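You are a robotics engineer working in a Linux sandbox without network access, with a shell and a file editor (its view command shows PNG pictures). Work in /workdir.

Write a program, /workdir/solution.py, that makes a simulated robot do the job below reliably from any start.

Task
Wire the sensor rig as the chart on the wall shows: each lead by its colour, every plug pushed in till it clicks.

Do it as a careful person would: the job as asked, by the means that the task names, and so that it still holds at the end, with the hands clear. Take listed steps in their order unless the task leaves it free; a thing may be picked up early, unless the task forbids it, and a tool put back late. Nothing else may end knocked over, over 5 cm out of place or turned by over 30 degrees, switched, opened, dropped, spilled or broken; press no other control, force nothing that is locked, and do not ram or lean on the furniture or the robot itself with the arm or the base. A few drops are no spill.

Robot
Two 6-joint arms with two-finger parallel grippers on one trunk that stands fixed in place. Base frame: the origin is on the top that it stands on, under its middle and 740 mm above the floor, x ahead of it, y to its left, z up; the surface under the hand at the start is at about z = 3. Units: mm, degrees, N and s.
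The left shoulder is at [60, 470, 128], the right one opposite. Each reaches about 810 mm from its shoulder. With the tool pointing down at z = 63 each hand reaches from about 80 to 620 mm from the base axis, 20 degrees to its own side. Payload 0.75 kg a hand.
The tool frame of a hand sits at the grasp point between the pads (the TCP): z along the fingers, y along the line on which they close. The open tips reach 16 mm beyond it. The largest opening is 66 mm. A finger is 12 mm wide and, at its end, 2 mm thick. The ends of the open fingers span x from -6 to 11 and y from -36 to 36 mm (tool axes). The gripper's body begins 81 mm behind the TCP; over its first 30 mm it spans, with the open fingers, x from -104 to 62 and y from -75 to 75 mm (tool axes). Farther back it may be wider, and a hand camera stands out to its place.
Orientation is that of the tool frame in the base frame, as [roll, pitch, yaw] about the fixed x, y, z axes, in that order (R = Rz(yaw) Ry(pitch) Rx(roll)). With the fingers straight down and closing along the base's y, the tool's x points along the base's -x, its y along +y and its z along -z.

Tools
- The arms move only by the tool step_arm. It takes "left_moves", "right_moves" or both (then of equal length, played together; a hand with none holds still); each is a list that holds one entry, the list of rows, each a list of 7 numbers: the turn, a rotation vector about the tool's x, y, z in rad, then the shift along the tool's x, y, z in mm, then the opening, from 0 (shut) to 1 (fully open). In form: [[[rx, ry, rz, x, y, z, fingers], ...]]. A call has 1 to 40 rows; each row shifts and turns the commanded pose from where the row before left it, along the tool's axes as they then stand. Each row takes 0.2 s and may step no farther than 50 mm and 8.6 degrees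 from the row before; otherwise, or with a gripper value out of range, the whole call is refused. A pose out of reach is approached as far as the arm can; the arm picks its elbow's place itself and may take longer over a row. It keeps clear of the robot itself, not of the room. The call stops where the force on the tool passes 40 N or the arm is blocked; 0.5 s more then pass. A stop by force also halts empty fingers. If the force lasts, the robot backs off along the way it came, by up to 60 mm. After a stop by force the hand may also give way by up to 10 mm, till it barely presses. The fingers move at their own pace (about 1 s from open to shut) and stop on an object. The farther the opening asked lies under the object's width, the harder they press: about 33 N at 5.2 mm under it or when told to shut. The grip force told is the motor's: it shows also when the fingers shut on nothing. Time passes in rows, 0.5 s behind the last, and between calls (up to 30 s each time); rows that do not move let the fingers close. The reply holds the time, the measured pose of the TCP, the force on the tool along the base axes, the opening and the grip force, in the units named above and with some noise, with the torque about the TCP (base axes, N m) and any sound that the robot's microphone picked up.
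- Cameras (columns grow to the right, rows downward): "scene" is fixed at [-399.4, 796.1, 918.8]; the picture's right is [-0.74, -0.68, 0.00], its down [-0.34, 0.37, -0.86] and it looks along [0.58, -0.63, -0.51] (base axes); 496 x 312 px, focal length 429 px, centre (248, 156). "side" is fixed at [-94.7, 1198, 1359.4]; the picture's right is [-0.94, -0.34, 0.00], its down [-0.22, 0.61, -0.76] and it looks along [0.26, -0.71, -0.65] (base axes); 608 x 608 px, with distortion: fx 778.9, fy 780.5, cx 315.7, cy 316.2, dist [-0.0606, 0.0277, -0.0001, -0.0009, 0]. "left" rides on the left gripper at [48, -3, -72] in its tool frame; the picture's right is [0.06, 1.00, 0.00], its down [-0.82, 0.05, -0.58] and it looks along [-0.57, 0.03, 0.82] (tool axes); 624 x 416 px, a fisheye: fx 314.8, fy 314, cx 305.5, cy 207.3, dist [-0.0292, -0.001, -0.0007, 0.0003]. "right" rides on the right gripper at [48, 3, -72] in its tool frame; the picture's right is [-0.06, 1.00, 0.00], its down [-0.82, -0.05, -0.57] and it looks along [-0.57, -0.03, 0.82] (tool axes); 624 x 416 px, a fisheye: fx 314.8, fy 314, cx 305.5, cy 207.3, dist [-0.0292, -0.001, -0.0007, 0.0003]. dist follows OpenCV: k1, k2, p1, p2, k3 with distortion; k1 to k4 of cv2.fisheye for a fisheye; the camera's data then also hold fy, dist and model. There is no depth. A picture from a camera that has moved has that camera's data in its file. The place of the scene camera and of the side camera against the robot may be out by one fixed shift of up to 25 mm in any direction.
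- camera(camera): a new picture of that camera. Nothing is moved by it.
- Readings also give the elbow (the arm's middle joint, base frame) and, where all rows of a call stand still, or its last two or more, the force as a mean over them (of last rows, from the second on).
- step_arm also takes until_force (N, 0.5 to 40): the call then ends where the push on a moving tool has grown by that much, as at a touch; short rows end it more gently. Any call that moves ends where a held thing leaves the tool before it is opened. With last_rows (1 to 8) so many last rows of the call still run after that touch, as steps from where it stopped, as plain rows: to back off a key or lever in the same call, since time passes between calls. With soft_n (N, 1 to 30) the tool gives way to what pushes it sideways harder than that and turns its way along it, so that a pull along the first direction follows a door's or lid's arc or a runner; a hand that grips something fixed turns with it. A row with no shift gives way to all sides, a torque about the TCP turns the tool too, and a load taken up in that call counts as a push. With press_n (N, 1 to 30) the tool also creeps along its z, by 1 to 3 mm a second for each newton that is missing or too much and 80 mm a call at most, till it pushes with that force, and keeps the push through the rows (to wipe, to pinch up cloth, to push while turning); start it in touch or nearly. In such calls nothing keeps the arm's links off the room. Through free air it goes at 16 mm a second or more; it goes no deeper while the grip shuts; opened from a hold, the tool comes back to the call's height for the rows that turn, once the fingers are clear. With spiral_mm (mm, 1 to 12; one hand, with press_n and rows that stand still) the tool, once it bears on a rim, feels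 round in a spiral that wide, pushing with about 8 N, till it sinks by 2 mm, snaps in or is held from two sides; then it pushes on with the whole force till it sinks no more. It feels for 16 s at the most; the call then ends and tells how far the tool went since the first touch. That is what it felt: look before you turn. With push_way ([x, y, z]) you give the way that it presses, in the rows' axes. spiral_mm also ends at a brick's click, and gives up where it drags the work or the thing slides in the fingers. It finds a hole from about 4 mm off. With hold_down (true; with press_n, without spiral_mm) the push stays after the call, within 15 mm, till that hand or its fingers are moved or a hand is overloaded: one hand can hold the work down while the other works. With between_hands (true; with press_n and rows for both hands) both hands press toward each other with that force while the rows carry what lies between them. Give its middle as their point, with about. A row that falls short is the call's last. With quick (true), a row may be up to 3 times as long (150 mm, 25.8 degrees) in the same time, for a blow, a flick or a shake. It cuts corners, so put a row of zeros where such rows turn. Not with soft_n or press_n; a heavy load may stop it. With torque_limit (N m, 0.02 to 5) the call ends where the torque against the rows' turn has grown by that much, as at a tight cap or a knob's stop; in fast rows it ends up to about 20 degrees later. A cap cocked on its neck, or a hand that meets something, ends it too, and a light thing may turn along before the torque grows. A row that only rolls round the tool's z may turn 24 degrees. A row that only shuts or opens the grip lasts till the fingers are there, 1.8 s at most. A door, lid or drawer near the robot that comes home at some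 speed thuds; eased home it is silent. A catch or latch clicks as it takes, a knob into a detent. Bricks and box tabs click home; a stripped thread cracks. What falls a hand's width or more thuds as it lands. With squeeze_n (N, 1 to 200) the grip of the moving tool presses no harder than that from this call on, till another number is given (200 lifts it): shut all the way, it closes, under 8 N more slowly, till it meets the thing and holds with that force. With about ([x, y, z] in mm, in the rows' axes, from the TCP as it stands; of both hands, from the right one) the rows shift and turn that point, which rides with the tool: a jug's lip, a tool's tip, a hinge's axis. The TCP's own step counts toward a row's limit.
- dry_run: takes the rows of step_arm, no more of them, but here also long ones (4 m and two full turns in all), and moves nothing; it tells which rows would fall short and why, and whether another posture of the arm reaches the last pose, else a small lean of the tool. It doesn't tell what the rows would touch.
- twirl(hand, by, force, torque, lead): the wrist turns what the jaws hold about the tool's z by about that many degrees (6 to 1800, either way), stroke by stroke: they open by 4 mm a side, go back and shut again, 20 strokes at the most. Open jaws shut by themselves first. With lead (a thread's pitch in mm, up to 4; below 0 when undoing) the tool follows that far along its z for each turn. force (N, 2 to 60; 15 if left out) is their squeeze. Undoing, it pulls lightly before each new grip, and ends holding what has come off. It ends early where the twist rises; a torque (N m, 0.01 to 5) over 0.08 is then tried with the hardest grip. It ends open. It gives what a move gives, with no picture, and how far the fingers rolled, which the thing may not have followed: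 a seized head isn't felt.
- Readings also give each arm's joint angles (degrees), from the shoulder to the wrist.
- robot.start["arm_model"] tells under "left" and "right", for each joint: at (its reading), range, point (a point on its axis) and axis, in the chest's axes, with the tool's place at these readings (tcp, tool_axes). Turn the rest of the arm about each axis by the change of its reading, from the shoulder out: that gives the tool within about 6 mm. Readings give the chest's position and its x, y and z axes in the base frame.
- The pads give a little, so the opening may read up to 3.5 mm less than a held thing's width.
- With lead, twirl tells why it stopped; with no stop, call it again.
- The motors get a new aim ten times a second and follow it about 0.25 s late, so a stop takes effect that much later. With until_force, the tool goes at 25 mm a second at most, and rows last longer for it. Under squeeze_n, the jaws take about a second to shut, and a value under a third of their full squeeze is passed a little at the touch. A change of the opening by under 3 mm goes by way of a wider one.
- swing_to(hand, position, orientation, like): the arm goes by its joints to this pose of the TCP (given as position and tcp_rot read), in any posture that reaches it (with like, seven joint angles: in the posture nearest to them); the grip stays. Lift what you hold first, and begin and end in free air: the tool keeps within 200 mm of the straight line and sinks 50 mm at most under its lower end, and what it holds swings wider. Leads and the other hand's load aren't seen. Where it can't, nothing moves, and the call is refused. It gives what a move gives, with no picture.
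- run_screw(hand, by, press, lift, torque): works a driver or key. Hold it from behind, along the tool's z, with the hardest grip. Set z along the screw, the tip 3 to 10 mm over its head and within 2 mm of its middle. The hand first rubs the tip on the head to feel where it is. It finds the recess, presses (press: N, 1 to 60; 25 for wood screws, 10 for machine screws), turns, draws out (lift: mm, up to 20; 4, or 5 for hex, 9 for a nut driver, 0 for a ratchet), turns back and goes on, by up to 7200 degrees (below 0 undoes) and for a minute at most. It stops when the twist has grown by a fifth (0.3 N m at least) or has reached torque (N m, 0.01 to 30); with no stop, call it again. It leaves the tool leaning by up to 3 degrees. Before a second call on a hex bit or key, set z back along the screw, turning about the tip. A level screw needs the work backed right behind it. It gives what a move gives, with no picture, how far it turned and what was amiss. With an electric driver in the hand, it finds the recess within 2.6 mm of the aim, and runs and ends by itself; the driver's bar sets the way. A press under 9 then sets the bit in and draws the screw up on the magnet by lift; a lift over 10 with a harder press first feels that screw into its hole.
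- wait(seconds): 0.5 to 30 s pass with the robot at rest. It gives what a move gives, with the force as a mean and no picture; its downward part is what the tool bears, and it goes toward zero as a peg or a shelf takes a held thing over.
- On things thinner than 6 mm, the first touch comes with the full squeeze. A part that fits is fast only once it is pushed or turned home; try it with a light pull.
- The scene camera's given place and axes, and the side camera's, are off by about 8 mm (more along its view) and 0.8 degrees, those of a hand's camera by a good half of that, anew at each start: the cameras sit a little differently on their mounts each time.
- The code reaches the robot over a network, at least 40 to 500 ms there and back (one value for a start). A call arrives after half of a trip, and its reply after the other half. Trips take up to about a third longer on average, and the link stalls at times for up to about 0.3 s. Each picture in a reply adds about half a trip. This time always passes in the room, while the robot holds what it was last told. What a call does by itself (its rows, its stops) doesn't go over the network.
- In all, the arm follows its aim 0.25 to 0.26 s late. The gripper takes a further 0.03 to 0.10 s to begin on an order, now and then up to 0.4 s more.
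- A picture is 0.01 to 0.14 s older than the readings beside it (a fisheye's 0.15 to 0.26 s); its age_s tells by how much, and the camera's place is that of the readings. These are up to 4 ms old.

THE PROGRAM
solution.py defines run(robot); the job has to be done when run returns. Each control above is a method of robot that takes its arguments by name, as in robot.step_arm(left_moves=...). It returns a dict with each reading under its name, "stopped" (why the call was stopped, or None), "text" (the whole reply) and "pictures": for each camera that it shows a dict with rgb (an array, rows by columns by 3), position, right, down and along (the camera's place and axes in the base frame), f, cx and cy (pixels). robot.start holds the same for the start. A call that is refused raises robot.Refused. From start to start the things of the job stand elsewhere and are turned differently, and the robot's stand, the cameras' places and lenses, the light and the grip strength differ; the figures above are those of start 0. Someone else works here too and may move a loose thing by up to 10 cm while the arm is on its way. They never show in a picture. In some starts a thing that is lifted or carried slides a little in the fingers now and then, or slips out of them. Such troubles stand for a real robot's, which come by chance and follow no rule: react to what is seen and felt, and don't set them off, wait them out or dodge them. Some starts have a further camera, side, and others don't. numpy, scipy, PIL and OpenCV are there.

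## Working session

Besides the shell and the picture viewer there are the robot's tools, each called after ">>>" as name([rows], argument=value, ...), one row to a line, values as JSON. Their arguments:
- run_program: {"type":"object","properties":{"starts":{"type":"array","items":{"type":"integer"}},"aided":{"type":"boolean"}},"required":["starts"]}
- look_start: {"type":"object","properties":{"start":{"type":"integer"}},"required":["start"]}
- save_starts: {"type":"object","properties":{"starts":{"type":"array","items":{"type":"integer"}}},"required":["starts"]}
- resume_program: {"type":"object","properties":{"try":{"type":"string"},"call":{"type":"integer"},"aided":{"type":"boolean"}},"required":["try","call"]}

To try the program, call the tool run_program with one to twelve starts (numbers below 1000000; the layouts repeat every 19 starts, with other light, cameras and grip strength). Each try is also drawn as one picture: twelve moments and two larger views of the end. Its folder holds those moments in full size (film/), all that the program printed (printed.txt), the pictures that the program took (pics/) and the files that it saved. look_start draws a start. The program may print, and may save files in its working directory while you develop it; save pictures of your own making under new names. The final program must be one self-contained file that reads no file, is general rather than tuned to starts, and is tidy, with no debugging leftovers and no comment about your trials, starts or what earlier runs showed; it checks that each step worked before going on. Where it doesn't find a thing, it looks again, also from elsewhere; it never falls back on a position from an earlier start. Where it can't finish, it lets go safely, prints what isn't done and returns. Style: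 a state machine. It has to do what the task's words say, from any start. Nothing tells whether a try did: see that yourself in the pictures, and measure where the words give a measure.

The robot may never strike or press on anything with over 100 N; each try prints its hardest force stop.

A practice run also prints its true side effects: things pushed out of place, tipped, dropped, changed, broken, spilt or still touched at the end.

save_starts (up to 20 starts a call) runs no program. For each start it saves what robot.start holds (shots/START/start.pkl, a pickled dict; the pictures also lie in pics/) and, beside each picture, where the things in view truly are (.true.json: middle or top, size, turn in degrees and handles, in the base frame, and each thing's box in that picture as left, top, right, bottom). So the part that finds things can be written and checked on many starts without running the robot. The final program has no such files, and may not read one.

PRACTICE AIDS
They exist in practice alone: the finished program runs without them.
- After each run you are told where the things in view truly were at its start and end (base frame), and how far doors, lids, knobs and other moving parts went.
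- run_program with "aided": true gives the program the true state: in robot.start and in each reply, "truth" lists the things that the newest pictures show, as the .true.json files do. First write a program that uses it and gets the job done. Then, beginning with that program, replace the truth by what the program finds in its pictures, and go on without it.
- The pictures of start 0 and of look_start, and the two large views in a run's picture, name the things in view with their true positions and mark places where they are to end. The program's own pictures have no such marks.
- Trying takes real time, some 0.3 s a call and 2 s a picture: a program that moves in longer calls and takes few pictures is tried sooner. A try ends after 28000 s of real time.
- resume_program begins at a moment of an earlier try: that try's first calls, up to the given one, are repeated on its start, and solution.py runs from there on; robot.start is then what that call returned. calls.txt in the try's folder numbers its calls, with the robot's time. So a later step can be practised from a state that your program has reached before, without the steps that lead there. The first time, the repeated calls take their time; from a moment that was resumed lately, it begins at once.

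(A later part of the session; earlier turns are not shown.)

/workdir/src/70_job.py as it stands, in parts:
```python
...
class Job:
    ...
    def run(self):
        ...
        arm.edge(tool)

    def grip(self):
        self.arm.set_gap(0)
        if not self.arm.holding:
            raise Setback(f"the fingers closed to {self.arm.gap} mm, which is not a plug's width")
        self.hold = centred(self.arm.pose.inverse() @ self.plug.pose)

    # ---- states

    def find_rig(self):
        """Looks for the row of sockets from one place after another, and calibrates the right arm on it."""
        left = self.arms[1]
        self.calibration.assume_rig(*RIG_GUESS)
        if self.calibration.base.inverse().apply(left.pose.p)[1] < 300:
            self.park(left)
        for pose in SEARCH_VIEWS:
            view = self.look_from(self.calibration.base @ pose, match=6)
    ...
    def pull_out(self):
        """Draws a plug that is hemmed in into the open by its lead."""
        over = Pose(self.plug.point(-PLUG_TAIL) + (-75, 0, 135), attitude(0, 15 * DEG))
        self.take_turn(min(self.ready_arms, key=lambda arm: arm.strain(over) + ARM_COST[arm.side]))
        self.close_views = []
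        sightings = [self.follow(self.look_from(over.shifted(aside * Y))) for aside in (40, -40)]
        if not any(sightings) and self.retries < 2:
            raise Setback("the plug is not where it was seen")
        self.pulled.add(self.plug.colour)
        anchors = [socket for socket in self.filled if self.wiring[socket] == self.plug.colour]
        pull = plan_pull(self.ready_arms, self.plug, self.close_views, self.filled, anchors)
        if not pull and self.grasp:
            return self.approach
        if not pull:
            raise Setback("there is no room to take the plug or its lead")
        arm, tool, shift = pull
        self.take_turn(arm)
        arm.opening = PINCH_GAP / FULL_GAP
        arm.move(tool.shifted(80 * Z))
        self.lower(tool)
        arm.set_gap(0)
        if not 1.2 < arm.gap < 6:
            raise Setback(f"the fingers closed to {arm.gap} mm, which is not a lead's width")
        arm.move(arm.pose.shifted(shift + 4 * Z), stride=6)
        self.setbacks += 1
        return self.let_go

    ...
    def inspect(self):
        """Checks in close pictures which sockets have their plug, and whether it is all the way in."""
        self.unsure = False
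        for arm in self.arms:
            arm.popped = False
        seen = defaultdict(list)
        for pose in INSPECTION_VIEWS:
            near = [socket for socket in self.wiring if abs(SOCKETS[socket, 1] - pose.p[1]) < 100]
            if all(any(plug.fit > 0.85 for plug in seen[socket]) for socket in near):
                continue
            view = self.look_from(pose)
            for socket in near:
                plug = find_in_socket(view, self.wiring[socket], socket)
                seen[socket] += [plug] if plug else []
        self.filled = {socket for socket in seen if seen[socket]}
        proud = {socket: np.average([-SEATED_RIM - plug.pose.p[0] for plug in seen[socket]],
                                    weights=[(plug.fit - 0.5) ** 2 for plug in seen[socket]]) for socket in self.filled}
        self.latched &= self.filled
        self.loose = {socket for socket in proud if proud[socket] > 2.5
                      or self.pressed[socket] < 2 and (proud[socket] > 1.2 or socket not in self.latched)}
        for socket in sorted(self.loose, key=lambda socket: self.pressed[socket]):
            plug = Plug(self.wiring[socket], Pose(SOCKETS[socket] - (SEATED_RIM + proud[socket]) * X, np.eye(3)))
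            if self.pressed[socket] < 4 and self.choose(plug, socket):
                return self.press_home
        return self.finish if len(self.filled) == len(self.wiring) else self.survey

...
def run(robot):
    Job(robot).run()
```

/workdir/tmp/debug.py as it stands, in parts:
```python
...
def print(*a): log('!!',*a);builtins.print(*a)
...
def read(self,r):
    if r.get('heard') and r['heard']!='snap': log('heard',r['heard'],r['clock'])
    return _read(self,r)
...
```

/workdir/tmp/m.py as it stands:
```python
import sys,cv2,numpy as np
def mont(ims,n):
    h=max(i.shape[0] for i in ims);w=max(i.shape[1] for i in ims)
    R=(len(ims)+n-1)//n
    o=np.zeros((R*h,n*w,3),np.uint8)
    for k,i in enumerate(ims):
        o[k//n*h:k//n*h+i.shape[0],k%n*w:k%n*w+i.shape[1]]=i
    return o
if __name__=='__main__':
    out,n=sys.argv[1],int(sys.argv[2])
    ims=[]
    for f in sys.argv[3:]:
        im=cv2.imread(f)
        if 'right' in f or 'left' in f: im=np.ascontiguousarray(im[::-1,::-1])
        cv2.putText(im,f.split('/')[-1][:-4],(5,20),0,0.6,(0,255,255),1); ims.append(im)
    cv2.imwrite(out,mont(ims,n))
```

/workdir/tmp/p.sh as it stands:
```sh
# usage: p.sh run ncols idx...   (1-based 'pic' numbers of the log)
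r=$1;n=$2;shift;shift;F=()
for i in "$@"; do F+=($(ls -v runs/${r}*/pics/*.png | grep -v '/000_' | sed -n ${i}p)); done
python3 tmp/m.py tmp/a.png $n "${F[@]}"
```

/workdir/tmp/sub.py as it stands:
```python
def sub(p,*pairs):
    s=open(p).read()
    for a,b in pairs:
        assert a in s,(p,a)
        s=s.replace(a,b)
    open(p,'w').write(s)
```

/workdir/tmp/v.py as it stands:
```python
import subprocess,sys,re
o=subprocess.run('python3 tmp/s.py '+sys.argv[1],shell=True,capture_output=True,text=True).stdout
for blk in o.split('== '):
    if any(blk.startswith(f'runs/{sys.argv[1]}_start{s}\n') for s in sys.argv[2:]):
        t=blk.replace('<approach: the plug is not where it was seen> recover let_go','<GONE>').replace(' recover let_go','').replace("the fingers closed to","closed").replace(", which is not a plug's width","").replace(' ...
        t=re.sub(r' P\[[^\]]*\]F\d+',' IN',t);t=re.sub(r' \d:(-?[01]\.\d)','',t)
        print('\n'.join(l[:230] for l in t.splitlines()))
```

>>> run_program(starts=[106,380011,49,68])

```text
start 106: the program ran to its end; ended at 558 s after 423 calls; force stops 0; side effects: none; picture: runs/031_start106/film.png
truly, at the start (base frame, mm): yellow lead middle [171.0, -213.0, 6.0]; yellow plug middle [260.0, -116.0, 11.0], turned -63.0 degrees; yellow plug middle [281.0, -184.0, 11.0], turned -45.0 degrees; blue lead middle [275.0, -62.0, 6.0]; blue plug middle [382.0, -1.0, 11.0], turned -75.0 degrees; blue plug middle [404.0, -82.0, 11.0], turned -75.0 degrees; orange lead middle [285.0, -364.0, 8.0]; orange plug middle [409.0, -368.0, 11.0], turned -108.0 degrees; orange plug middle [383.0, -448.0, 11.0], turned -112.0 degrees; green lead middle [257.0, -280.0, 9.0]; green plug middle [378.0, -225.0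, 11.0], turned -83.0 degrees; green plug middle [374.0, -307.0, 11.0], turned -81.0 degrees; small oiler middle [210.0, 180.0, 59.0], turned -90.0 degrees; marking blue tin middle [210.0, 255.0, 16.0], turned -90.0 degrees; red caddy middle [400.0, 290.0, 15.0], turned -90.0 degrees; orange oilstone middle [200.0, 338.0, 13.0], turned 0.0 degrees
truly, at the end (base frame, mm): yellow lead middle [355.0, -70.0, 30.0]; yellow plug middle [461.0, 39.0, 53.0], turned -88.0 degrees; yellow plug middle [461.0, -177.0, 53.0], turned -90.0 degrees; blue lead middle [357.0, -53.0, 33.0]; blue plug middle [461.0, -50.0, 53.0], turned -90.0 degrees; blue plug middle [461.0, -132.0, 53.0], turned -92.0 degrees; orange lead middle [345.0, -305.0, 31.0]; orange plug middle [461.0, -267.0, 54.0], turned -90.0 degrees; orange plug middle [460.0, -350.0, 54.0], turned -91.0 degrees; green lead middle [354.0, -329.0, 36.0]; green plug middle [461.0, -223.0, 54.0], turned -88.0 degrees; green plug middle [461.0, -440.0, 54.0], turned -91.0 degrees; black loupe middle [210.0, 410.0, 20.0], turned -90.0 degrees; orange oilstone middle [200.0, 338.0, 13.0], turned 0.0 degrees; red caddy middle [400.0, 290.0, 15.0], turned -90.0 degrees; marking blue tin middle [210.0, 255.0, 16.0], turned -90.0 degrees
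push: no click with the nose -1 mm in
The rig is wired as the chart shows.

start 380011: the program ran to its end; ended at 669 s after 422 calls; force stops 0; side effects: none; picture: runs/031_start380011/film.png
truly, at the start (base frame, mm): yellow lead middle [171.0, -214.0, 6.0]; yellow plug middle [260.0, -116.0, 11.0], turned -63.0 degrees; yellow plug middle [281.0, -184.0, 11.0], turned -45.0 degrees; blue lead middle [275.0, -62.0, 6.0]; blue plug middle [382.0, -1.0, 11.0], turned -75.0 degrees; blue plug middle [404.0, -82.0, 11.0], turned -75.0 degrees; orange lead middle [284.0, -365.0, 8.0]; orange plug middle [409.0, -368.0, 11.0], turned -108.0 degrees; orange plug middle [383.0, -448.0, 11.0], turned -112.0 degrees; green lead middle [257.0, -280.0, 9.0]; green plug middle [377.0, -225.0, 11.0], turned -83.0 degrees; green plug middle [374.0, -307.0, 11.0], turned -81.0 degrees; black loupe middle [210.0, 410.0, 20.0], turned -90.0 degrees; red caddy middle [400.0, 290.0, 15.0], turned -90.0 degrees; orange oilstone middle [200.0, 338.0, 13.0], turned 0.0 degrees; marking blue tin middle [210.0, 255.0, 16.0], turned -90.0 degrees
truly, at the end (base frame, mm): yellow lead middle [356.0, -72.0, 30.0]; yellow plug middle [461.0, 39.0, 53.0], turned -88.0 degrees; yellow plug middle [461.0, -178.0, 53.0], turned -88.0 degrees; blue lead middle [357.0, -54.0, 33.0]; blue plug middle [461.0, -50.0, 53.0], turned -89.0 degrees; blue plug middle [461.0, -132.0, 53.0], turned -92.0 degrees; orange lead middle [345.0, -306.0, 31.0]; orange plug middle [461.0, -268.0, 54.0], turned -90.0 degrees; orange plug middle [461.0, -350.0, 54.0], turned -91.0 degrees; green lead middle [354.0, -329.0, 36.0]; green plug middle [460.0, -223.0, 54.0], turned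 -89.0 degrees; green plug middle [461.0, -440.0, 54.0], turned -91.0 degrees; black loupe middle [210.0, 410.0, 20.0], turned -90.0 degrees; orange oilstone middle [200.0, 338.0, 13.0], turned 0.0 degrees; red caddy middle [400.0, 290.0, 15.0], turned -90.0 degrees; marking blue tin middle [210.0, 255.0, 16.0], turned -90.0 degrees
The rig is wired as the chart shows.

start 49: the program ran to its end; ended at 532 s after 392 calls; force stops 0; side effects: none; picture: runs/031_start49/film.png
truly, at the start (base frame, mm): yellow lead middle [171.0, -213.0, 6.0]; yellow plug middle [260.0, -116.0, 11.0], turned -63.0 degrees; yellow plug middle [281.0, -184.0, 11.0], turned -45.0 degrees; blue lead middle [275.0, -62.0, 6.0]; blue plug middle [382.0, -1.0, 11.0], turned -75.0 degrees; blue plug middle [404.0, -82.0, 11.0], turned -75.0 degrees; orange lead middle [285.0, -364.0, 8.0]; orange plug middle [409.0, -368.0, 11.0], turned -108.0 degrees; orange plug middle [383.0, -448.0, 11.0], turned -112.0 degrees; green lead middle [257.0, -280.0, 9.0]; green plug middle [378.0, -225.0, 11.0], turned -83.0 degrees; green plug middle [374.0, -307.0, 11.0], turned -81.0 degrees; black loupe middle [210.0, 410.0, 20.0], turned -90.0 degrees; red caddy middle [400.0, 290.0, 15.0], turned -90.0 degrees; orange oilstone middle [200.0, 338.0, 13.0], turned 0.0 degrees; marking blue tin middle [210.0, 255.0, 16.0], turned -90.0 degrees
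truly, at the end (base frame, mm): yellow lead middle [356.0, -69.0, 30.0]; yellow plug middle [461.0, 40.0, 53.0], turned -88.0 degrees; yellow plug middle [461.0, -177.0, 53.0], turned -90.0 degrees; blue lead middle [357.0, -54.0, 33.0]; blue plug middle [461.0, -50.0, 53.0], turned -90.0 degrees; blue plug middle [461.0, -132.0, 53.0], turned -91.0 degrees; orange lead middle [345.0, -308.0, 30.0]; orange plug middle [460.0, -267.0, 53.0], turned -90.0 degrees; orange plug middle [461.0, -350.0, 54.0], turned -90.0 degrees; green lead middle [353.0, -329.0, 36.0]; green plug middle [461.0, -223.0, 54.0], turned -89.0 degrees; green plug middle [460.0, -440.0, 54.0], turned -91.0 degrees; black loupe middle [210.0, 410.0, 20.0], turned -90.0 degrees; orange oilstone middle [200.0, 338.0, 13.0], turned 0.0 degrees; red caddy middle [400.0, 290.0, 15.0], turned -90.0 degrees; marking blue tin middle [210.0, 255.0, 16.0], turned -90.0 degrees
The rig is wired as the chart shows.

start 68: the program ran to its end; ended at 619 s after 389 calls; force stops 0; side effects: none; picture: runs/031_start68/film.png
truly, at the start (base frame, mm): yellow lead middle [171.0, -214.0, 6.0]; yellow plug middle [260.0, -116.0, 11.0], turned -63.0 degrees; yellow plug middle [281.0, -184.0, 11.0], turned -45.0 degrees; blue lead middle [275.0, -62.0, 6.0]; blue plug middle [382.0, -1.0, 11.0], turned -75.0 degrees; blue plug middle [404.0, -82.0, 11.0], turned -75.0 degrees; orange lead middle [284.0, -365.0, 8.0]; orange plug middle [409.0, -368.0, 11.0], turned -108.0 degrees; orange plug middle [383.0, -448.0, 11.0], turned -112.0 degrees; green lead middle [257.0, -280.0, 9.0]; green plug middle [377.0, -225.0, 11.0], turned -83.0 degrees; green plug middle [374.0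, -307.0, 11.0], turned -81.0 degrees; small oiler middle [210.0, 180.0, 59.0], turned -90.0 degrees; marking blue tin middle [210.0, 255.0, 16.0], turned -90.0 degrees; red caddy middle [400.0, 290.0, 15.0], turned -90.0 degrees; orange oilstone middle [200.0, 338.0, 13.0], turned 0.0 degrees
truly, at the end (base frame, mm): yellow lead middle [356.0, -71.0, 29.0]; yellow plug middle [461.0, 39.0, 53.0], turned -88.0 degrees; yellow plug middle [461.0, -178.0, 53.0], turned -89.0 degrees; blue lead middle [357.0, -54.0, 33.0]; blue plug middle [461.0, -51.0, 53.0], turned -89.0 degrees; blue plug middle [461.0, -132.0, 53.0], turned -92.0 degrees; orange lead middle [344.0, -309.0, 31.0]; orange plug middle [460.0, -268.0, 54.0], turned -90.0 degrees; orange plug middle [460.0, -350.0, 54.0], turned -90.0 degrees; green lead middle [354.0, -332.0, 37.0]; green plug middle [461.0, -223.0, 54.0], turned -88.0 degrees; green plug middle [461.0, -440.0, 54.0], turned -90.0 degrees; black loupe middle [210.0, 410.0, 20.0], turned -90.0 degrees; orange oilstone middle [200.0, 338.0, 13.0], turned 0.0 degrees; red caddy middle [400.0, 290.0, 15.0], turned -90.0 degrees; marking blue tin middle [210.0, 255.0, 16.0], turned -90.0 degrees
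The rig is wired as the chart shows.
```

```bash
cd /workdir && python3 tmp/v.py 031 106 49 380011 68
```

```text
runs/031_start106
 find_rig pic5 read_chart pic7 prepare_left_arm <# g<o g<y>
pic15 b(-68,120) h15>2 r f0.96 g13.9 IN <# g<o g<y y<b>
pic23 b(-91,204) h16>1 r f0.93 g13.0 IN <# g<o g<y>
pic31 o(-63,-170) h-18>5 r f0.96 g13.6 IN <# g<y o<g>
pic39 o(-91,-253) h-25>6 r f0.96 g13.3 IN <# g<y>
pic47 y(-213,86) h27>0 r c1.0 f0.94 g13.8 IN <# g<y>
pic55 y(-147,-9) h-33>3 r f0.78 risk0.13 g13.6 <push: no click with the nose -1 mm in> IN IN
pic62 g(-110,-109) h-28>7 r f0.94 g13.1 IN
pic67 g(-93,86) h71>4 r f0.93 g12.9 L[-53.3, -1.5, 26.0] IN
pic72 survey inspect <The rig is wired as the chart shows.>
runs/031_start380011
 find_rig pic5 read_chart pic6 prepare_left_arm <# g<o g<y>
pic14 b(-68,120) h15>2 r f0.94 g13.9 IN <# g<o g<y y<b>
pic22 b(-91,204) h15>1 r f0.96 g13.1 IN <# g<o g<y>
pic30 o(-64,-170) h-18>5 r f0.94 g12.7 IN <# g<y o<g>
pic38 o(-91,-253) h-24>6 r f0.94 g13.0 L[-52.6, -0.8, 28.5] IN <# g<y>
pic47 y(-212,86) h26>0 r c1.0 f0.94 g13.9 IN <# g<y>
pic55 y(-148,-10) h-32>3 r f0.79 g13.2 IN
pic61 g(-109,-108) h-30>7 r f0.94 g12.9 IN
pic66 g(-54,98) h0>4 n no grasp <# pull right [-110.   15.   45.] [-44. -69.   0.]> pull_out let_go
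pic69 g(-97,70) h76>4 r f0.93 g13.2 IN
pic73 survey inspect <The rig is wired as the chart shows.>
runs/031_start49
 find_rig pic5 read_chart pic6 prepare_left_arm <# g<o g<y>
pic14 b(-68,120) h15>2 r f0.96 g14.1 IN <# g<o g<y y<b>
pic22 b(-91,204) h16>1 r f0.92 g13.2 IN <# g<o g<y>
pic30 o(-63,-170) h-18>5 r f0.94 g13.5 IN <# g<y o<g>
pic38 o(-91,-253) h-27>6 r f0.96 g13.2 IN <# g<y>
pic46 y(-212,86) h26>0 r c1.0 f0.94 g14.1 IN <# g<y>
pic54 y(-148,-10) h-33>3 r f0.77 g13.3 IN
pic59 g(-112,-110) h-30>7 r f0.94 g13.3 IN
pic64 g(-112,79) h68>4 r f0.90 g13.0 IN
pic68 survey inspect <The rig is wired as the chart shows.>
runs/031_start68
 find_rig pic5 read_chart pic6 prepare_left_arm <# g<o g<y>
pic14 b(-68,120) h15>2 r f0.94 g14.0 IN <# g<o g<y y<b>
pic22 b(-91,204) h16>1 r f0.94 g13.4 IN <# g<o g<y>
pic30 o(-63,-170) h-18>5 r f0.94 g13.6 IN <# g<y o<g>
pic38 o(-91,-253) h-23>6 r f0.94 g13.6 IN <# g<y>
pic46 y(-193,19) h44>3 r p27 r0 b0 c0.8 f0.94 g13.7 IN <# g<y>
pic54 y(-212,86) h26>0 r c1.0 f0.93 g14.1 IN
pic59 g(-100,-106) h-11>7 r f0.94 g14.1 IN
pic64 g(-119,78) h70>4 r f0.93 g13.3 IN
pic68 survey inspect <The rig is wired as the chart shows.>
```

>>> run_program(starts=[1902,1903,1906,1907,1916])

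```text
start 1902: the program ran to its end; ended at 699 s after 423 calls; force stops 0; side effects: none; picture: runs/032_start1902/film.png
truly, at the start (base frame, mm): yellow lead middle [215.0, -210.0, 7.0]; yellow plug middle [299.0, -112.0, 11.0], turned -54.0 degrees; yellow plug middle [334.0, -181.0, 11.0], turned -62.0 degrees; blue lead middle [283.0, -85.0, 6.0]; blue plug middle [390.0, -17.0, 11.0], turned -77.0 degrees; blue plug middle [409.0, -98.0, 11.0], turned -77.0 degrees; orange lead middle [308.0, -413.0, 6.0]; orange plug middle [426.0, -367.0, 11.0], turned -88.0 degrees; orange plug middle [429.0, -451.0, 11.0], turned -88.0 degrees; green lead middle [296.0, -270.0, 6.0]; green plug middle [421.0, -248.0, 11.0], turned -100.0 degrees; green plug middle [407.0, -331.0, 11.0], turned -99.0 degrees; black loupe middle [210.0, 410.0, 20.0], turned -90.0 degrees; red caddy middle [400.0, 290.0, 15.0], turned -90.0 degrees; orange oilstone middle [200.0, 338.0, 13.0], turned 0.0 degrees; marking blue tin middle [210.0, 255.0, 16.0], turned -90.0 degrees
truly, at the end (base frame, mm): yellow lead middle [355.0, -69.0, 33.0]; yellow plug middle [461.0, 40.0, 52.0], turned -90.0 degrees; yellow plug middle [461.0, -177.0, 53.0], turned -90.0 degrees; blue lead middle [345.0, -97.0, 29.0]; blue plug middle [461.0, -50.0, 53.0], turned -89.0 degrees; blue plug middle [461.0, -133.0, 53.0], turned -89.0 degrees; orange lead middle [350.0, -318.0, 36.0]; orange plug middle [461.0, -350.0, 52.0], turned -97.0 degrees; orange plug middle [461.0, -268.0, 52.0], turned -89.0 degrees; green lead middle [355.0, -330.0, 31.0]; green plug middle [462.0, -222.0, 53.0], turned -90.0 degrees; green plug middle [461.0, -440.0, 54.0], turned -91.0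 degrees; black loupe middle [210.0, 410.0, 20.0], turned -90.0 degrees; orange oilstone middle [200.0, 338.0, 13.0], turned 0.0 degrees; red caddy middle [400.0, 290.0, 15.0], turned -90.0 degrees; marking blue tin middle [210.0, 255.0, 16.0], turned -90.0 degrees
take: stopped in row 3 (right hand): the held thing left the tool; the commanded pose is now the measured one
The rig is wired as the chart shows.

start 1903: the program ran to its end; ended at 741 s after 572 calls; force stops 0; side effects: none; picture: runs/032_start1903/film.png
truly, at the start (base frame, mm): yellow lead middle [260.0, -75.0, 6.0]; yellow plug middle [385.0, -97.0, 11.0], turned -119.0 degrees; yellow plug middle [344.0, -170.0, 11.0], turned -119.0 degrees; blue lead middle [251.0, 29.0, 6.0]; blue plug middle [376.0, 46.0, 11.0], turned -101.0 degrees; blue plug middle [360.0, -36.0, 11.0], turned -101.0 degrees; orange lead middle [175.0, -320.0, 6.0]; orange plug middle [299.0, -299.0, 11.0], turned -99.0 degrees; orange plug middle [286.0, -381.0, 11.0], turned -99.0 degrees; green lead middle [298.0, -327.0, 8.0]; green plug middle [402.0, -269.0, 11.0], turned -71.0 degrees; green plug middle [428.0, -349.0, 11.0], turned -71.0 degrees; black loupe middle [210.0, 410.0, 20.0], turned -90.0 degrees; red caddy middle [400.0, 290.0, 15.0], turned -90.0 degrees; orange oilstone middle [200.0, 338.0, 13.0], turned 0.0 degrees; marking blue tin middle [210.0, 255.0, 16.0], turned -90.0 degrees
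truly, at the end (base frame, mm): yellow lead middle [355.0, -71.0, 34.0]; yellow plug middle [461.0, 40.0, 54.0], turned -88.0 degrees; yellow plug middle [461.0, -178.0, 54.0], turned -90.0 degrees; blue lead middle [344.0, -90.0, 31.0]; blue plug middle [461.0, -50.0, 53.0], turned -90.0 degrees; blue plug middle [461.0, -132.0, 54.0], turned -89.0 degrees; orange lead middle [345.0, -307.0, 33.0]; orange plug middle [461.0, -267.0, 54.0], turned -91.0 degrees; orange plug middle [461.0, -350.0, 54.0], turned -90.0 degrees; green lead middle [382.0, -302.0, 61.0]; green plug middle [460.0, -222.0, 53.0], turned -90.0 degrees; green plug middle [461.0, -439.0, 53.0], turned -93.0 degrees; black loupe middle [210.0, 410.0, 20.0], turned -90.0 degrees; orange oilstone middle [200.0, 338.0, 13.0], turned 0.0 degrees; red caddy middle [400.0, 290.0, 15.0], turned -90.0 degrees; marking blue tin middle [210.0, 255.0, 16.0], turned -90.0 degrees
push: no click with the nose 11 mm in
approach: the plug is not where it was seen
The rig is wired as the chart shows.

start 1906: the program ran to its end; ended at 531 s after 387 calls; force stops 0; side effects: none; picture: runs/032_start1906/film.png
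truly, at the start (base frame, mm): yellow lead middle [168.0, -228.0, 6.0]; yellow plug middle [288.0, -186.0, 11.0], turned -90.0 degrees; yellow plug middle [288.0, -269.0, 11.0], turned -90.0 degrees; blue lead middle [288.0, -15.0, 6.0]; blue plug middle [412.0, -37.0, 11.0], turned -120.0 degrees; blue plug middle [371.0, -110.0, 11.0], turned -120.0 degrees; orange lead middle [285.0, -323.0, 7.0]; orange plug middle [401.0, -272.0, 11.0], turned -85.0 degrees; orange plug middle [408.0, -356.0, 11.0], turned -85.0 degrees; green lead middle [240.0, -265.0, 7.0]; green plug middle [361.0, -226.0, 11.0], turned -92.0 degrees; green plug middle [358.0, -311.0, 11.0], turned -92.0 degrees; black loupe middle [210.0, 410.0, 20.0], turned -90.0 degrees; red caddy middle [400.0, 290.0, 15.0], turned -90.0 degrees; orange oilstone middle [200.0, 338.0, 13.0], turned 0.0 degrees; marking blue tin middle [210.0, 255.0, 16.0], turned -90.0 degrees
truly, at the end (base frame, mm): yellow lead middle [355.0, -68.0, 34.0]; yellow plug middle [461.0, 40.0, 52.0], turned -90.0 degrees; yellow plug middle [461.0, -178.0, 53.0], turned -89.0 degrees; blue lead middle [345.0, -94.0, 29.0]; blue plug middle [461.0, -50.0, 53.0], turned -89.0 degrees; blue plug middle [461.0, -133.0, 53.0], turned -89.0 degrees; orange lead middle [344.0, -311.0, 31.0]; orange plug middle [461.0, -268.0, 54.0], turned -89.0 degrees; orange plug middle [460.0, -350.0, 54.0], turned -90.0 degrees; green lead middle [354.0, -332.0, 34.0]; green plug middle [461.0, -223.0, 53.0], turned -89.0 degrees; green plug middle [460.0, -440.0, 54.0], turned -90.0 degrees; black loupe middle [210.0, 410.0, 20.0], turned -90.0 degrees; orange oilstone middle [200.0, 338.0, 13.0], turned 0.0 degrees; red caddy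 middle [400.0, 290.0, 15.0], turned -90.0 degrees; marking blue tin middle [210.0, 255.0, 16.0], turned -90.0 degrees
The rig is wired as the chart shows.

start 1907: the program ran to its end; ended at 596 s after 424 calls; force stops 0; side effects: none; picture: runs/032_start1907/film.png
truly, at the start (base frame, mm): yellow lead middle [182.0, -163.0, 6.0]; yellow plug middle [297.0, -111.0, 11.0], turned -85.0 degrees; yellow plug middle [304.0, -194.0, 11.0], turned -85.0 degrees; blue lead middle [242.0, 29.0, 6.0]; blue plug middle [368.0, 43.0, 11.0], turned -103.0 degrees; blue plug middle [349.0, -39.0, 11.0], turned -103.0 degrees; orange lead middle [274.0, -342.0, 8.0]; orange plug middle [396.0, -376.0, 11.0], turned -122.0 degrees; orange plug middle [350.0, -443.0, 11.0], turned -125.0 degrees; green lead middle [302.0, -265.0, 6.0]; green plug middle [392.0, -176.0, 11.0], turned -65.0 degrees; green plug middle [428.0, -252.0, 11.0], turned -65.0 degrees; black loupe middle [210.0, 410.0, 20.0], turned -90.0 degrees; red caddy middle [400.0, 290.0, 15.0], turned -90.0 degrees; orange oilstone middle [200.0, 338.0, 13.0], turned 0.0 degrees; marking blue tin middle [210.0, 255.0, 16.0], turned -90.0 degrees
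truly, at the end (base frame, mm): yellow lead middle [355.0, -69.0, 32.0]; yellow plug middle [461.0, 40.0, 53.0], turned -90.0 degrees; yellow plug middle [461.0, -178.0, 53.0], turned -89.0 degrees; blue lead middle [345.0, -87.0, 28.0]; blue plug middle [461.0, -50.0, 53.0], turned -90.0 degrees; blue plug middle [461.0, -133.0, 52.0], turned -90.0 degrees; orange lead middle [344.0, -310.0, 32.0]; orange plug middle [460.0, -268.0, 54.0], turned -90.0 degrees; orange plug middle [461.0, -350.0, 54.0], turned -90.0 degrees; green lead middle [354.0, -332.0, 34.0]; green plug middle [460.0, -223.0, 54.0], turned -89.0 degrees; green plug middle [461.0, -440.0, 54.0], turned -90.0 degrees; black loupe middle [210.0, 410.0, 20.0], turned -90.0 degrees; red caddy middle [400.0, 290.0, 15.0], turned -90.0 degrees; small oiler middle [210.0, 180.0, 59.0], turned -90.0 degrees
The rig is wired as the chart shows.

start 1916: the program ran to its end; ended at 563 s after 401 calls; force stops 0; side effects: none; picture: runs/032_start1916/film.png
truly, at the start (base frame, mm): yellow lead middle [194.0, -129.0, 6.0]; yellow plug middle [308.0, -74.0, 11.0], turned -84.0 degrees; yellow plug middle [318.0, -157.0, 11.0], turned -83.0 degrees; blue lead middle [290.0, -112.0, 8.0]; blue plug middle [382.0, -38.0, 11.0], turned -62.0 degrees; blue plug middle [422.0, -112.0, 11.0], turned -62.0 degrees; orange lead middle [263.0, -333.0, 6.0]; orange plug middle [379.0, -282.0, 11.0], turned -86.0 degrees; orange plug middle [385.0, -366.0, 11.0], turned -86.0 degrees; green lead middle [214.0, -281.0, 8.0]; green plug middle [336.0, -247.0, 11.0], turned -94.0 degrees; green plug middle [331.0, -330.0, 11.0], turned -94.0 degrees; small oiler middle [210.0, 180.0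, 59.0], turned -90.0 degrees; marking blue tin middle [210.0, 255.0, 16.0], turned -90.0 degrees; red caddy middle [400.0, 290.0, 15.0], turned -90.0 degrees; orange oilstone middle [200.0, 338.0, 13.0], turned 0.0 degrees
truly, at the end (base frame, mm): yellow lead middle [355.0, -70.0, 33.0]; yellow plug middle [461.0, 40.0, 53.0], turned -89.0 degrees; yellow plug middle [461.0, -178.0, 54.0], turned -90.0 degrees; blue lead middle [349.0, -67.0, 29.0]; blue plug middle [461.0, -50.0, 52.0], turned -90.0 degrees; blue plug middle [461.0, -132.0, 53.0], turned -90.0 degrees; orange lead middle [345.0, -304.0, 31.0]; orange plug middle [461.0, -268.0, 54.0], turned -90.0 degrees; orange plug middle [461.0, -350.0, 54.0], turned -91.0 degrees; green lead middle [354.0, -331.0, 36.0]; green plug middle [461.0, -223.0, 53.0], turned -90.0 degrees; green plug middle [460.0, -440.0, 54.0], turned -91.0 degrees; black loupe middle [210.0, 410.0, 20.0], turned -90.0 degrees; orange oilstone middle [200.0, 338.0, 13.0], turned 0.0 degrees; red caddy middle [400.0, 290.0, 15.0], turned -90.0 degrees; marking blue tin middle [210.0, 255.0, 16.0], turned -90.0 degrees
The rig is wired as the chart shows.
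```

```bash
cd /workdir && cat > tmp/w.py <<'E'
# only the eventful lines
import subprocess,sys,re
o=subprocess.run('python3 tmp/s.py '+sys.argv[1],shell=True,capture_output=True,text=True).stdout
for blk in o.split('== '):
    t=blk.replace('<approach: the plug is not where it was seen> recover let_go','<GONE>').replace(' recover let_go','').replace("the fingers closed to","closed").replace(", which is not a plug's width","").replace('there is no room to take the plug or its lead','no room').replace(' c0.0','')
    t=re.sub(r' P\[[^\]]*\]F\d+',' IN',t);t=re.sub(r' \d:(-?[01]\.\d)','',t);t=re.sub(r' <#( \w<\w)+>','',t).replace(' <The rig is wired as the chart shows.>',' DONE')
    for l in t.splitlines():
        if re.fullmatch(r'pic\d+ \S+ h\S+ r( p\S+ r\S+ b0)?( c\S+)? f0\.[789]\d g1\d\.\d IN',l) or re.fullmatch(r' find_rig pic5 read_chart pic\d+ prepare_left_arm',l) or re.fullmatch(r'pic\d+ survey inspect DONE',l): continue
        print(l[:230])
E
python3 tmp/w.py 032
```

```text
runs/032_start1902
pic23 y(-174,92) h35>0 r c1.0 f0.89 risk0.33 g13.3 IN
pic63 o(-54,-156) h-22>6 r f0.84 risk0.22 <# back 0 aside 0 gap 26 err [-10.7   2.2  -7.2]> g0.2 <take: stopped in row 3 (right hand): the held thing left the tool; the>
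pic69 o(-52,-156) h-26>6 r f0.94 <# back 0 aside 0 gap 22 err [-2.3  0.7 -2.8]> g13.4 IN
pic79 survey 4:None inspect DONE
runs/032_start1903
pic54 o(-173,-101) h-10>5 r f0.83 risk0.14 <# back 12 aside 0 gap 26 err [-0.  -1.3  0.5]> g13.3 IN
pic62 o(-187,-201) h-58>6 r f0.96 g13.2 L[-50.2, -2.1, 29.4] <push: no click with the nose 11 mm in> IN
pic67 survey 0:None 6:-3.7 5:None 6:-3.0 2:None 0:None inspect press_home
pic80 survey 3:None 6:-3.3 5:None 6:-2.6 inspect press_home
pic87 survey 6:-3.5 5:None 6:-3.0 inspect press_home lay_down let_go
pic95 o(-88,-155) h-12>6 r f0.92 <GONE>
pic101 o(-88,-152) h-11>6 r f0.69 g13.2 IN
pic105 survey 3:None inspect DONE
runs/032_start1906
runs/032_start1907
pic47 g(-44,-50) h24>7 r p37 r-7 b0 c3.4 f0.75 risk0.81 <# pull right [-124.  -88.   22.] [-66. -31.  -0.]> pull_out let_go
pic68 y(-174,90) h4>0 r c1.0 f0.90 risk0.12 g13.1 IN
runs/032_start1916
```

```bash
cd /workdir && ls -d runs/03* && grep -n -B4 -A6 'no click' runs/032_start1903/log.txt | cut -c1-620; grep -A3 -B1 'press_home' runs/032_start1903/log.txt | grep -v 'in socket' | cut -c1-200; bash tmp/p.sh 032_start1903 3 65 66 67 75 93 94
```

```text
runs/030_start106
runs/030_start380011
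runs/030_start49
runs/030_start5701
runs/030_start950
runs/031_start106
runs/031_start380011
runs/031_start49
runs/031_start68
runs/032_start1902
runs/032_start1903
runs/032_start1906
runs/032_start1907
runs/032_start1916
51-412s pic64 approach [-189.7 -200.6   12. ] tilt -2 fit 0.96 risk 0.00
52-423s pic65 take gap 13.2 hold [-11.5  -0.5  22.4]
53-432s pic66 line_up entry [-50.2  -2.1  29.4] bias [ 0.2 -0.1 -0.3] hold [-12.3  -0.3  22.2] pitch 31 roll 0 F 20
54-444s pic67 line_up entry [-2.6  0.1 -0.3] bias [0.3 0.3 0.1] hold [-12.2  -0.3  22.2] pitch 26 roll 0 F 20
55:!! push: no click with the nose 11 mm in
56-#trace -30,-0.5,-2.3 -25,-0.6,-1.9 -30,-0.3,-2.1 -25,-0.3,-2.1 -19,0.4,-0.9 -15,-0.1,0.0 -12,-0.7,-1.6 -8,0.2,0.6 -6,0.0,0.6 -3,0.1,-0.3 -1,0.4,0.4 2,0.0,-0.6
57-#trace lean 3:3.2,-0.1,-0.7|-8,-1,0 6:3.6,-0.1,-0.5|-7,1,-2 8:5.1,-0.4,-0.1|-9,-1,-1 10:5.6,-0.5,0.5|-10,-1,-2 13:5.7,-0.5,0.6|-14,-2,-4 16:6.0,-0.5,0.7|-15,-3,-4 18:7.2,-0.2,1.9|-18,-2,-3 20:7.8,-0.3,2.1|-21,-3,-3 23:8.9,0.1,2.2|-20,-2,-2 26:9.3,-0.2,2.4|-29,-3,-2 28:9.3,0.0,2.5|-31,-3,1 30:9.5,-0.0,2.8|-32,-5,3 33:10.5,-0.3,3.3|-34,-3,4 grip 32.9
58-463s pic67 push entry [ 8.9 -0.2  1.2] bias [0.3 0.3 0.1] hold [-12.2  -0.3  22.2] pitch 26 roll 0 F 33
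59-468s pic67 survey 
60-  in socket 1 (0.8, 0.96)
61-  in socket 0 None
487s pic74 inspect 
513s pic75 press_home 
521s pic76 survey yellow [-86.1 103.5  10.2] h-29 -> 0 right p32 r0 b0 c0.9
526s pic78 approach [-87.4 102.9  11.2] tilt -2 fit 0.92 risk 0.00
538s pic79 take gap 12.9 hold [-11.4   0.1  22.6]
--
582s pic86 inspect 
607s pic87 press_home 
610s pic87 survey 
--
628s pic93 inspect 
641s pic94 press_home 
650s pic94 lay_down 
654s pic94 let_go 
657s pic95 survey orange [ -87.9 -154.7   11.7] h-12 -> 6 right p32 r0 b0 c0.0
```

View /workdir/tmp/a.png

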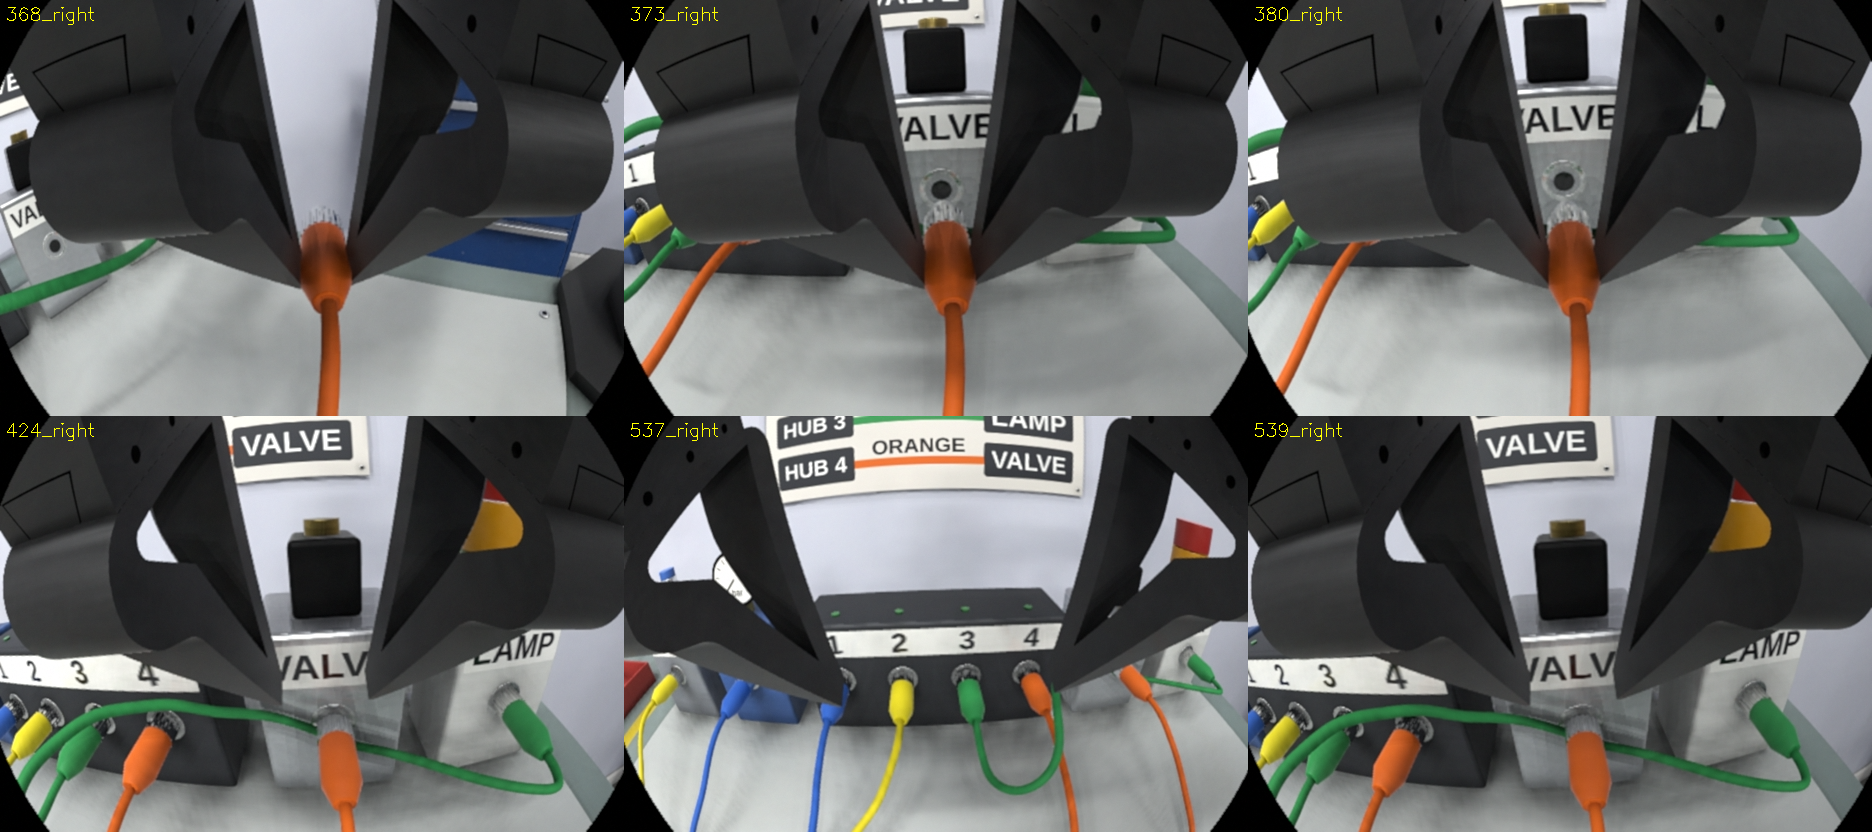

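```bash
cd /workdir && python3 - <<'E'
exec(open('tmp/sub.py').read())
sub('src/70_job.py',('''        self.loose = {socket for socket in proud if proud[socket] > 2.5
                      or self.pressed[socket] < 2 and (proud[socket] > 1.2 or socket not in self.latched)}
''','''        self.loose = {socket for socket in proud if self.is_loose(socket, proud[socket])}
'''),
('''    # ---- states
''','''    def is_loose(self, socket, proud):
        """Whether a plug that stands so far proud needs pressing home; any doubt counts till it was pressed twice."""
        if self.pressed[socket] < 2:
            return proud > 1.2 or socket not in self.latched
        return proud > (2.5 if socket in self.latched else 1.6)

    # ---- states
'''))
E
bash tmp/build.sh; awk 'length>120' src/*.py; grep -v '^#trace' runs/032_start1902/log.txt | tail -22 | cut -c1-150; bash tmp/p.sh 032_start1902 2 65 83 84 85
```

```text
600s pic73 push entry [10.  -0.6  2.6] bias [-0.   0.1  0. ] hold [-7.5 -0.3 21.7] pitch 33 roll 0 F 26
613s pic75 survey green [ -57.2 -125.9   10.2] h-16 -> 7 right p32 r0 b0 c0.0
619s pic77 approach [ -57.3 -125.6   10.5] tilt -2 fit 0.96 risk 0.00
634s pic78 take gap 13.1 hold [-10.6  -0.3  20.1]
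650s pic79 line_up entry [-2.3  0.   0.7] bias [-0.   0.2  0.2] hold [-11.2  -0.1  20.2] pitch 27 roll 0 F 26
668s pic79 push entry [10.6  0.   3.2] bias [-0.   0.2  0.2] hold [-11.2  -0.1  20.2] pitch 27 roll 0 F 23
673s pic79 survey 
  in socket 1 (1.2, 0.82)
  in socket 0 (0.1, 0.94)
  in socket 2 (-0.1, 0.94)
  in socket 4 None
  in socket 3 (0.3, 0.94)
  in socket 4 (0.3, 0.94)
  in socket 3 (-0.0, 0.67)
  in socket 5 (-0.5, 0.96)
  in socket 7 (0.1, 0.96)
  in socket 6 (-0.4, 0.96)
  in socket 2 (-0.2, 0.94)
  in socket 1 (1.4, 0.9)
  in socket 0 (0.0, 0.68)
694s pic84 inspect 
!! The rig is wired as the chart shows.
```

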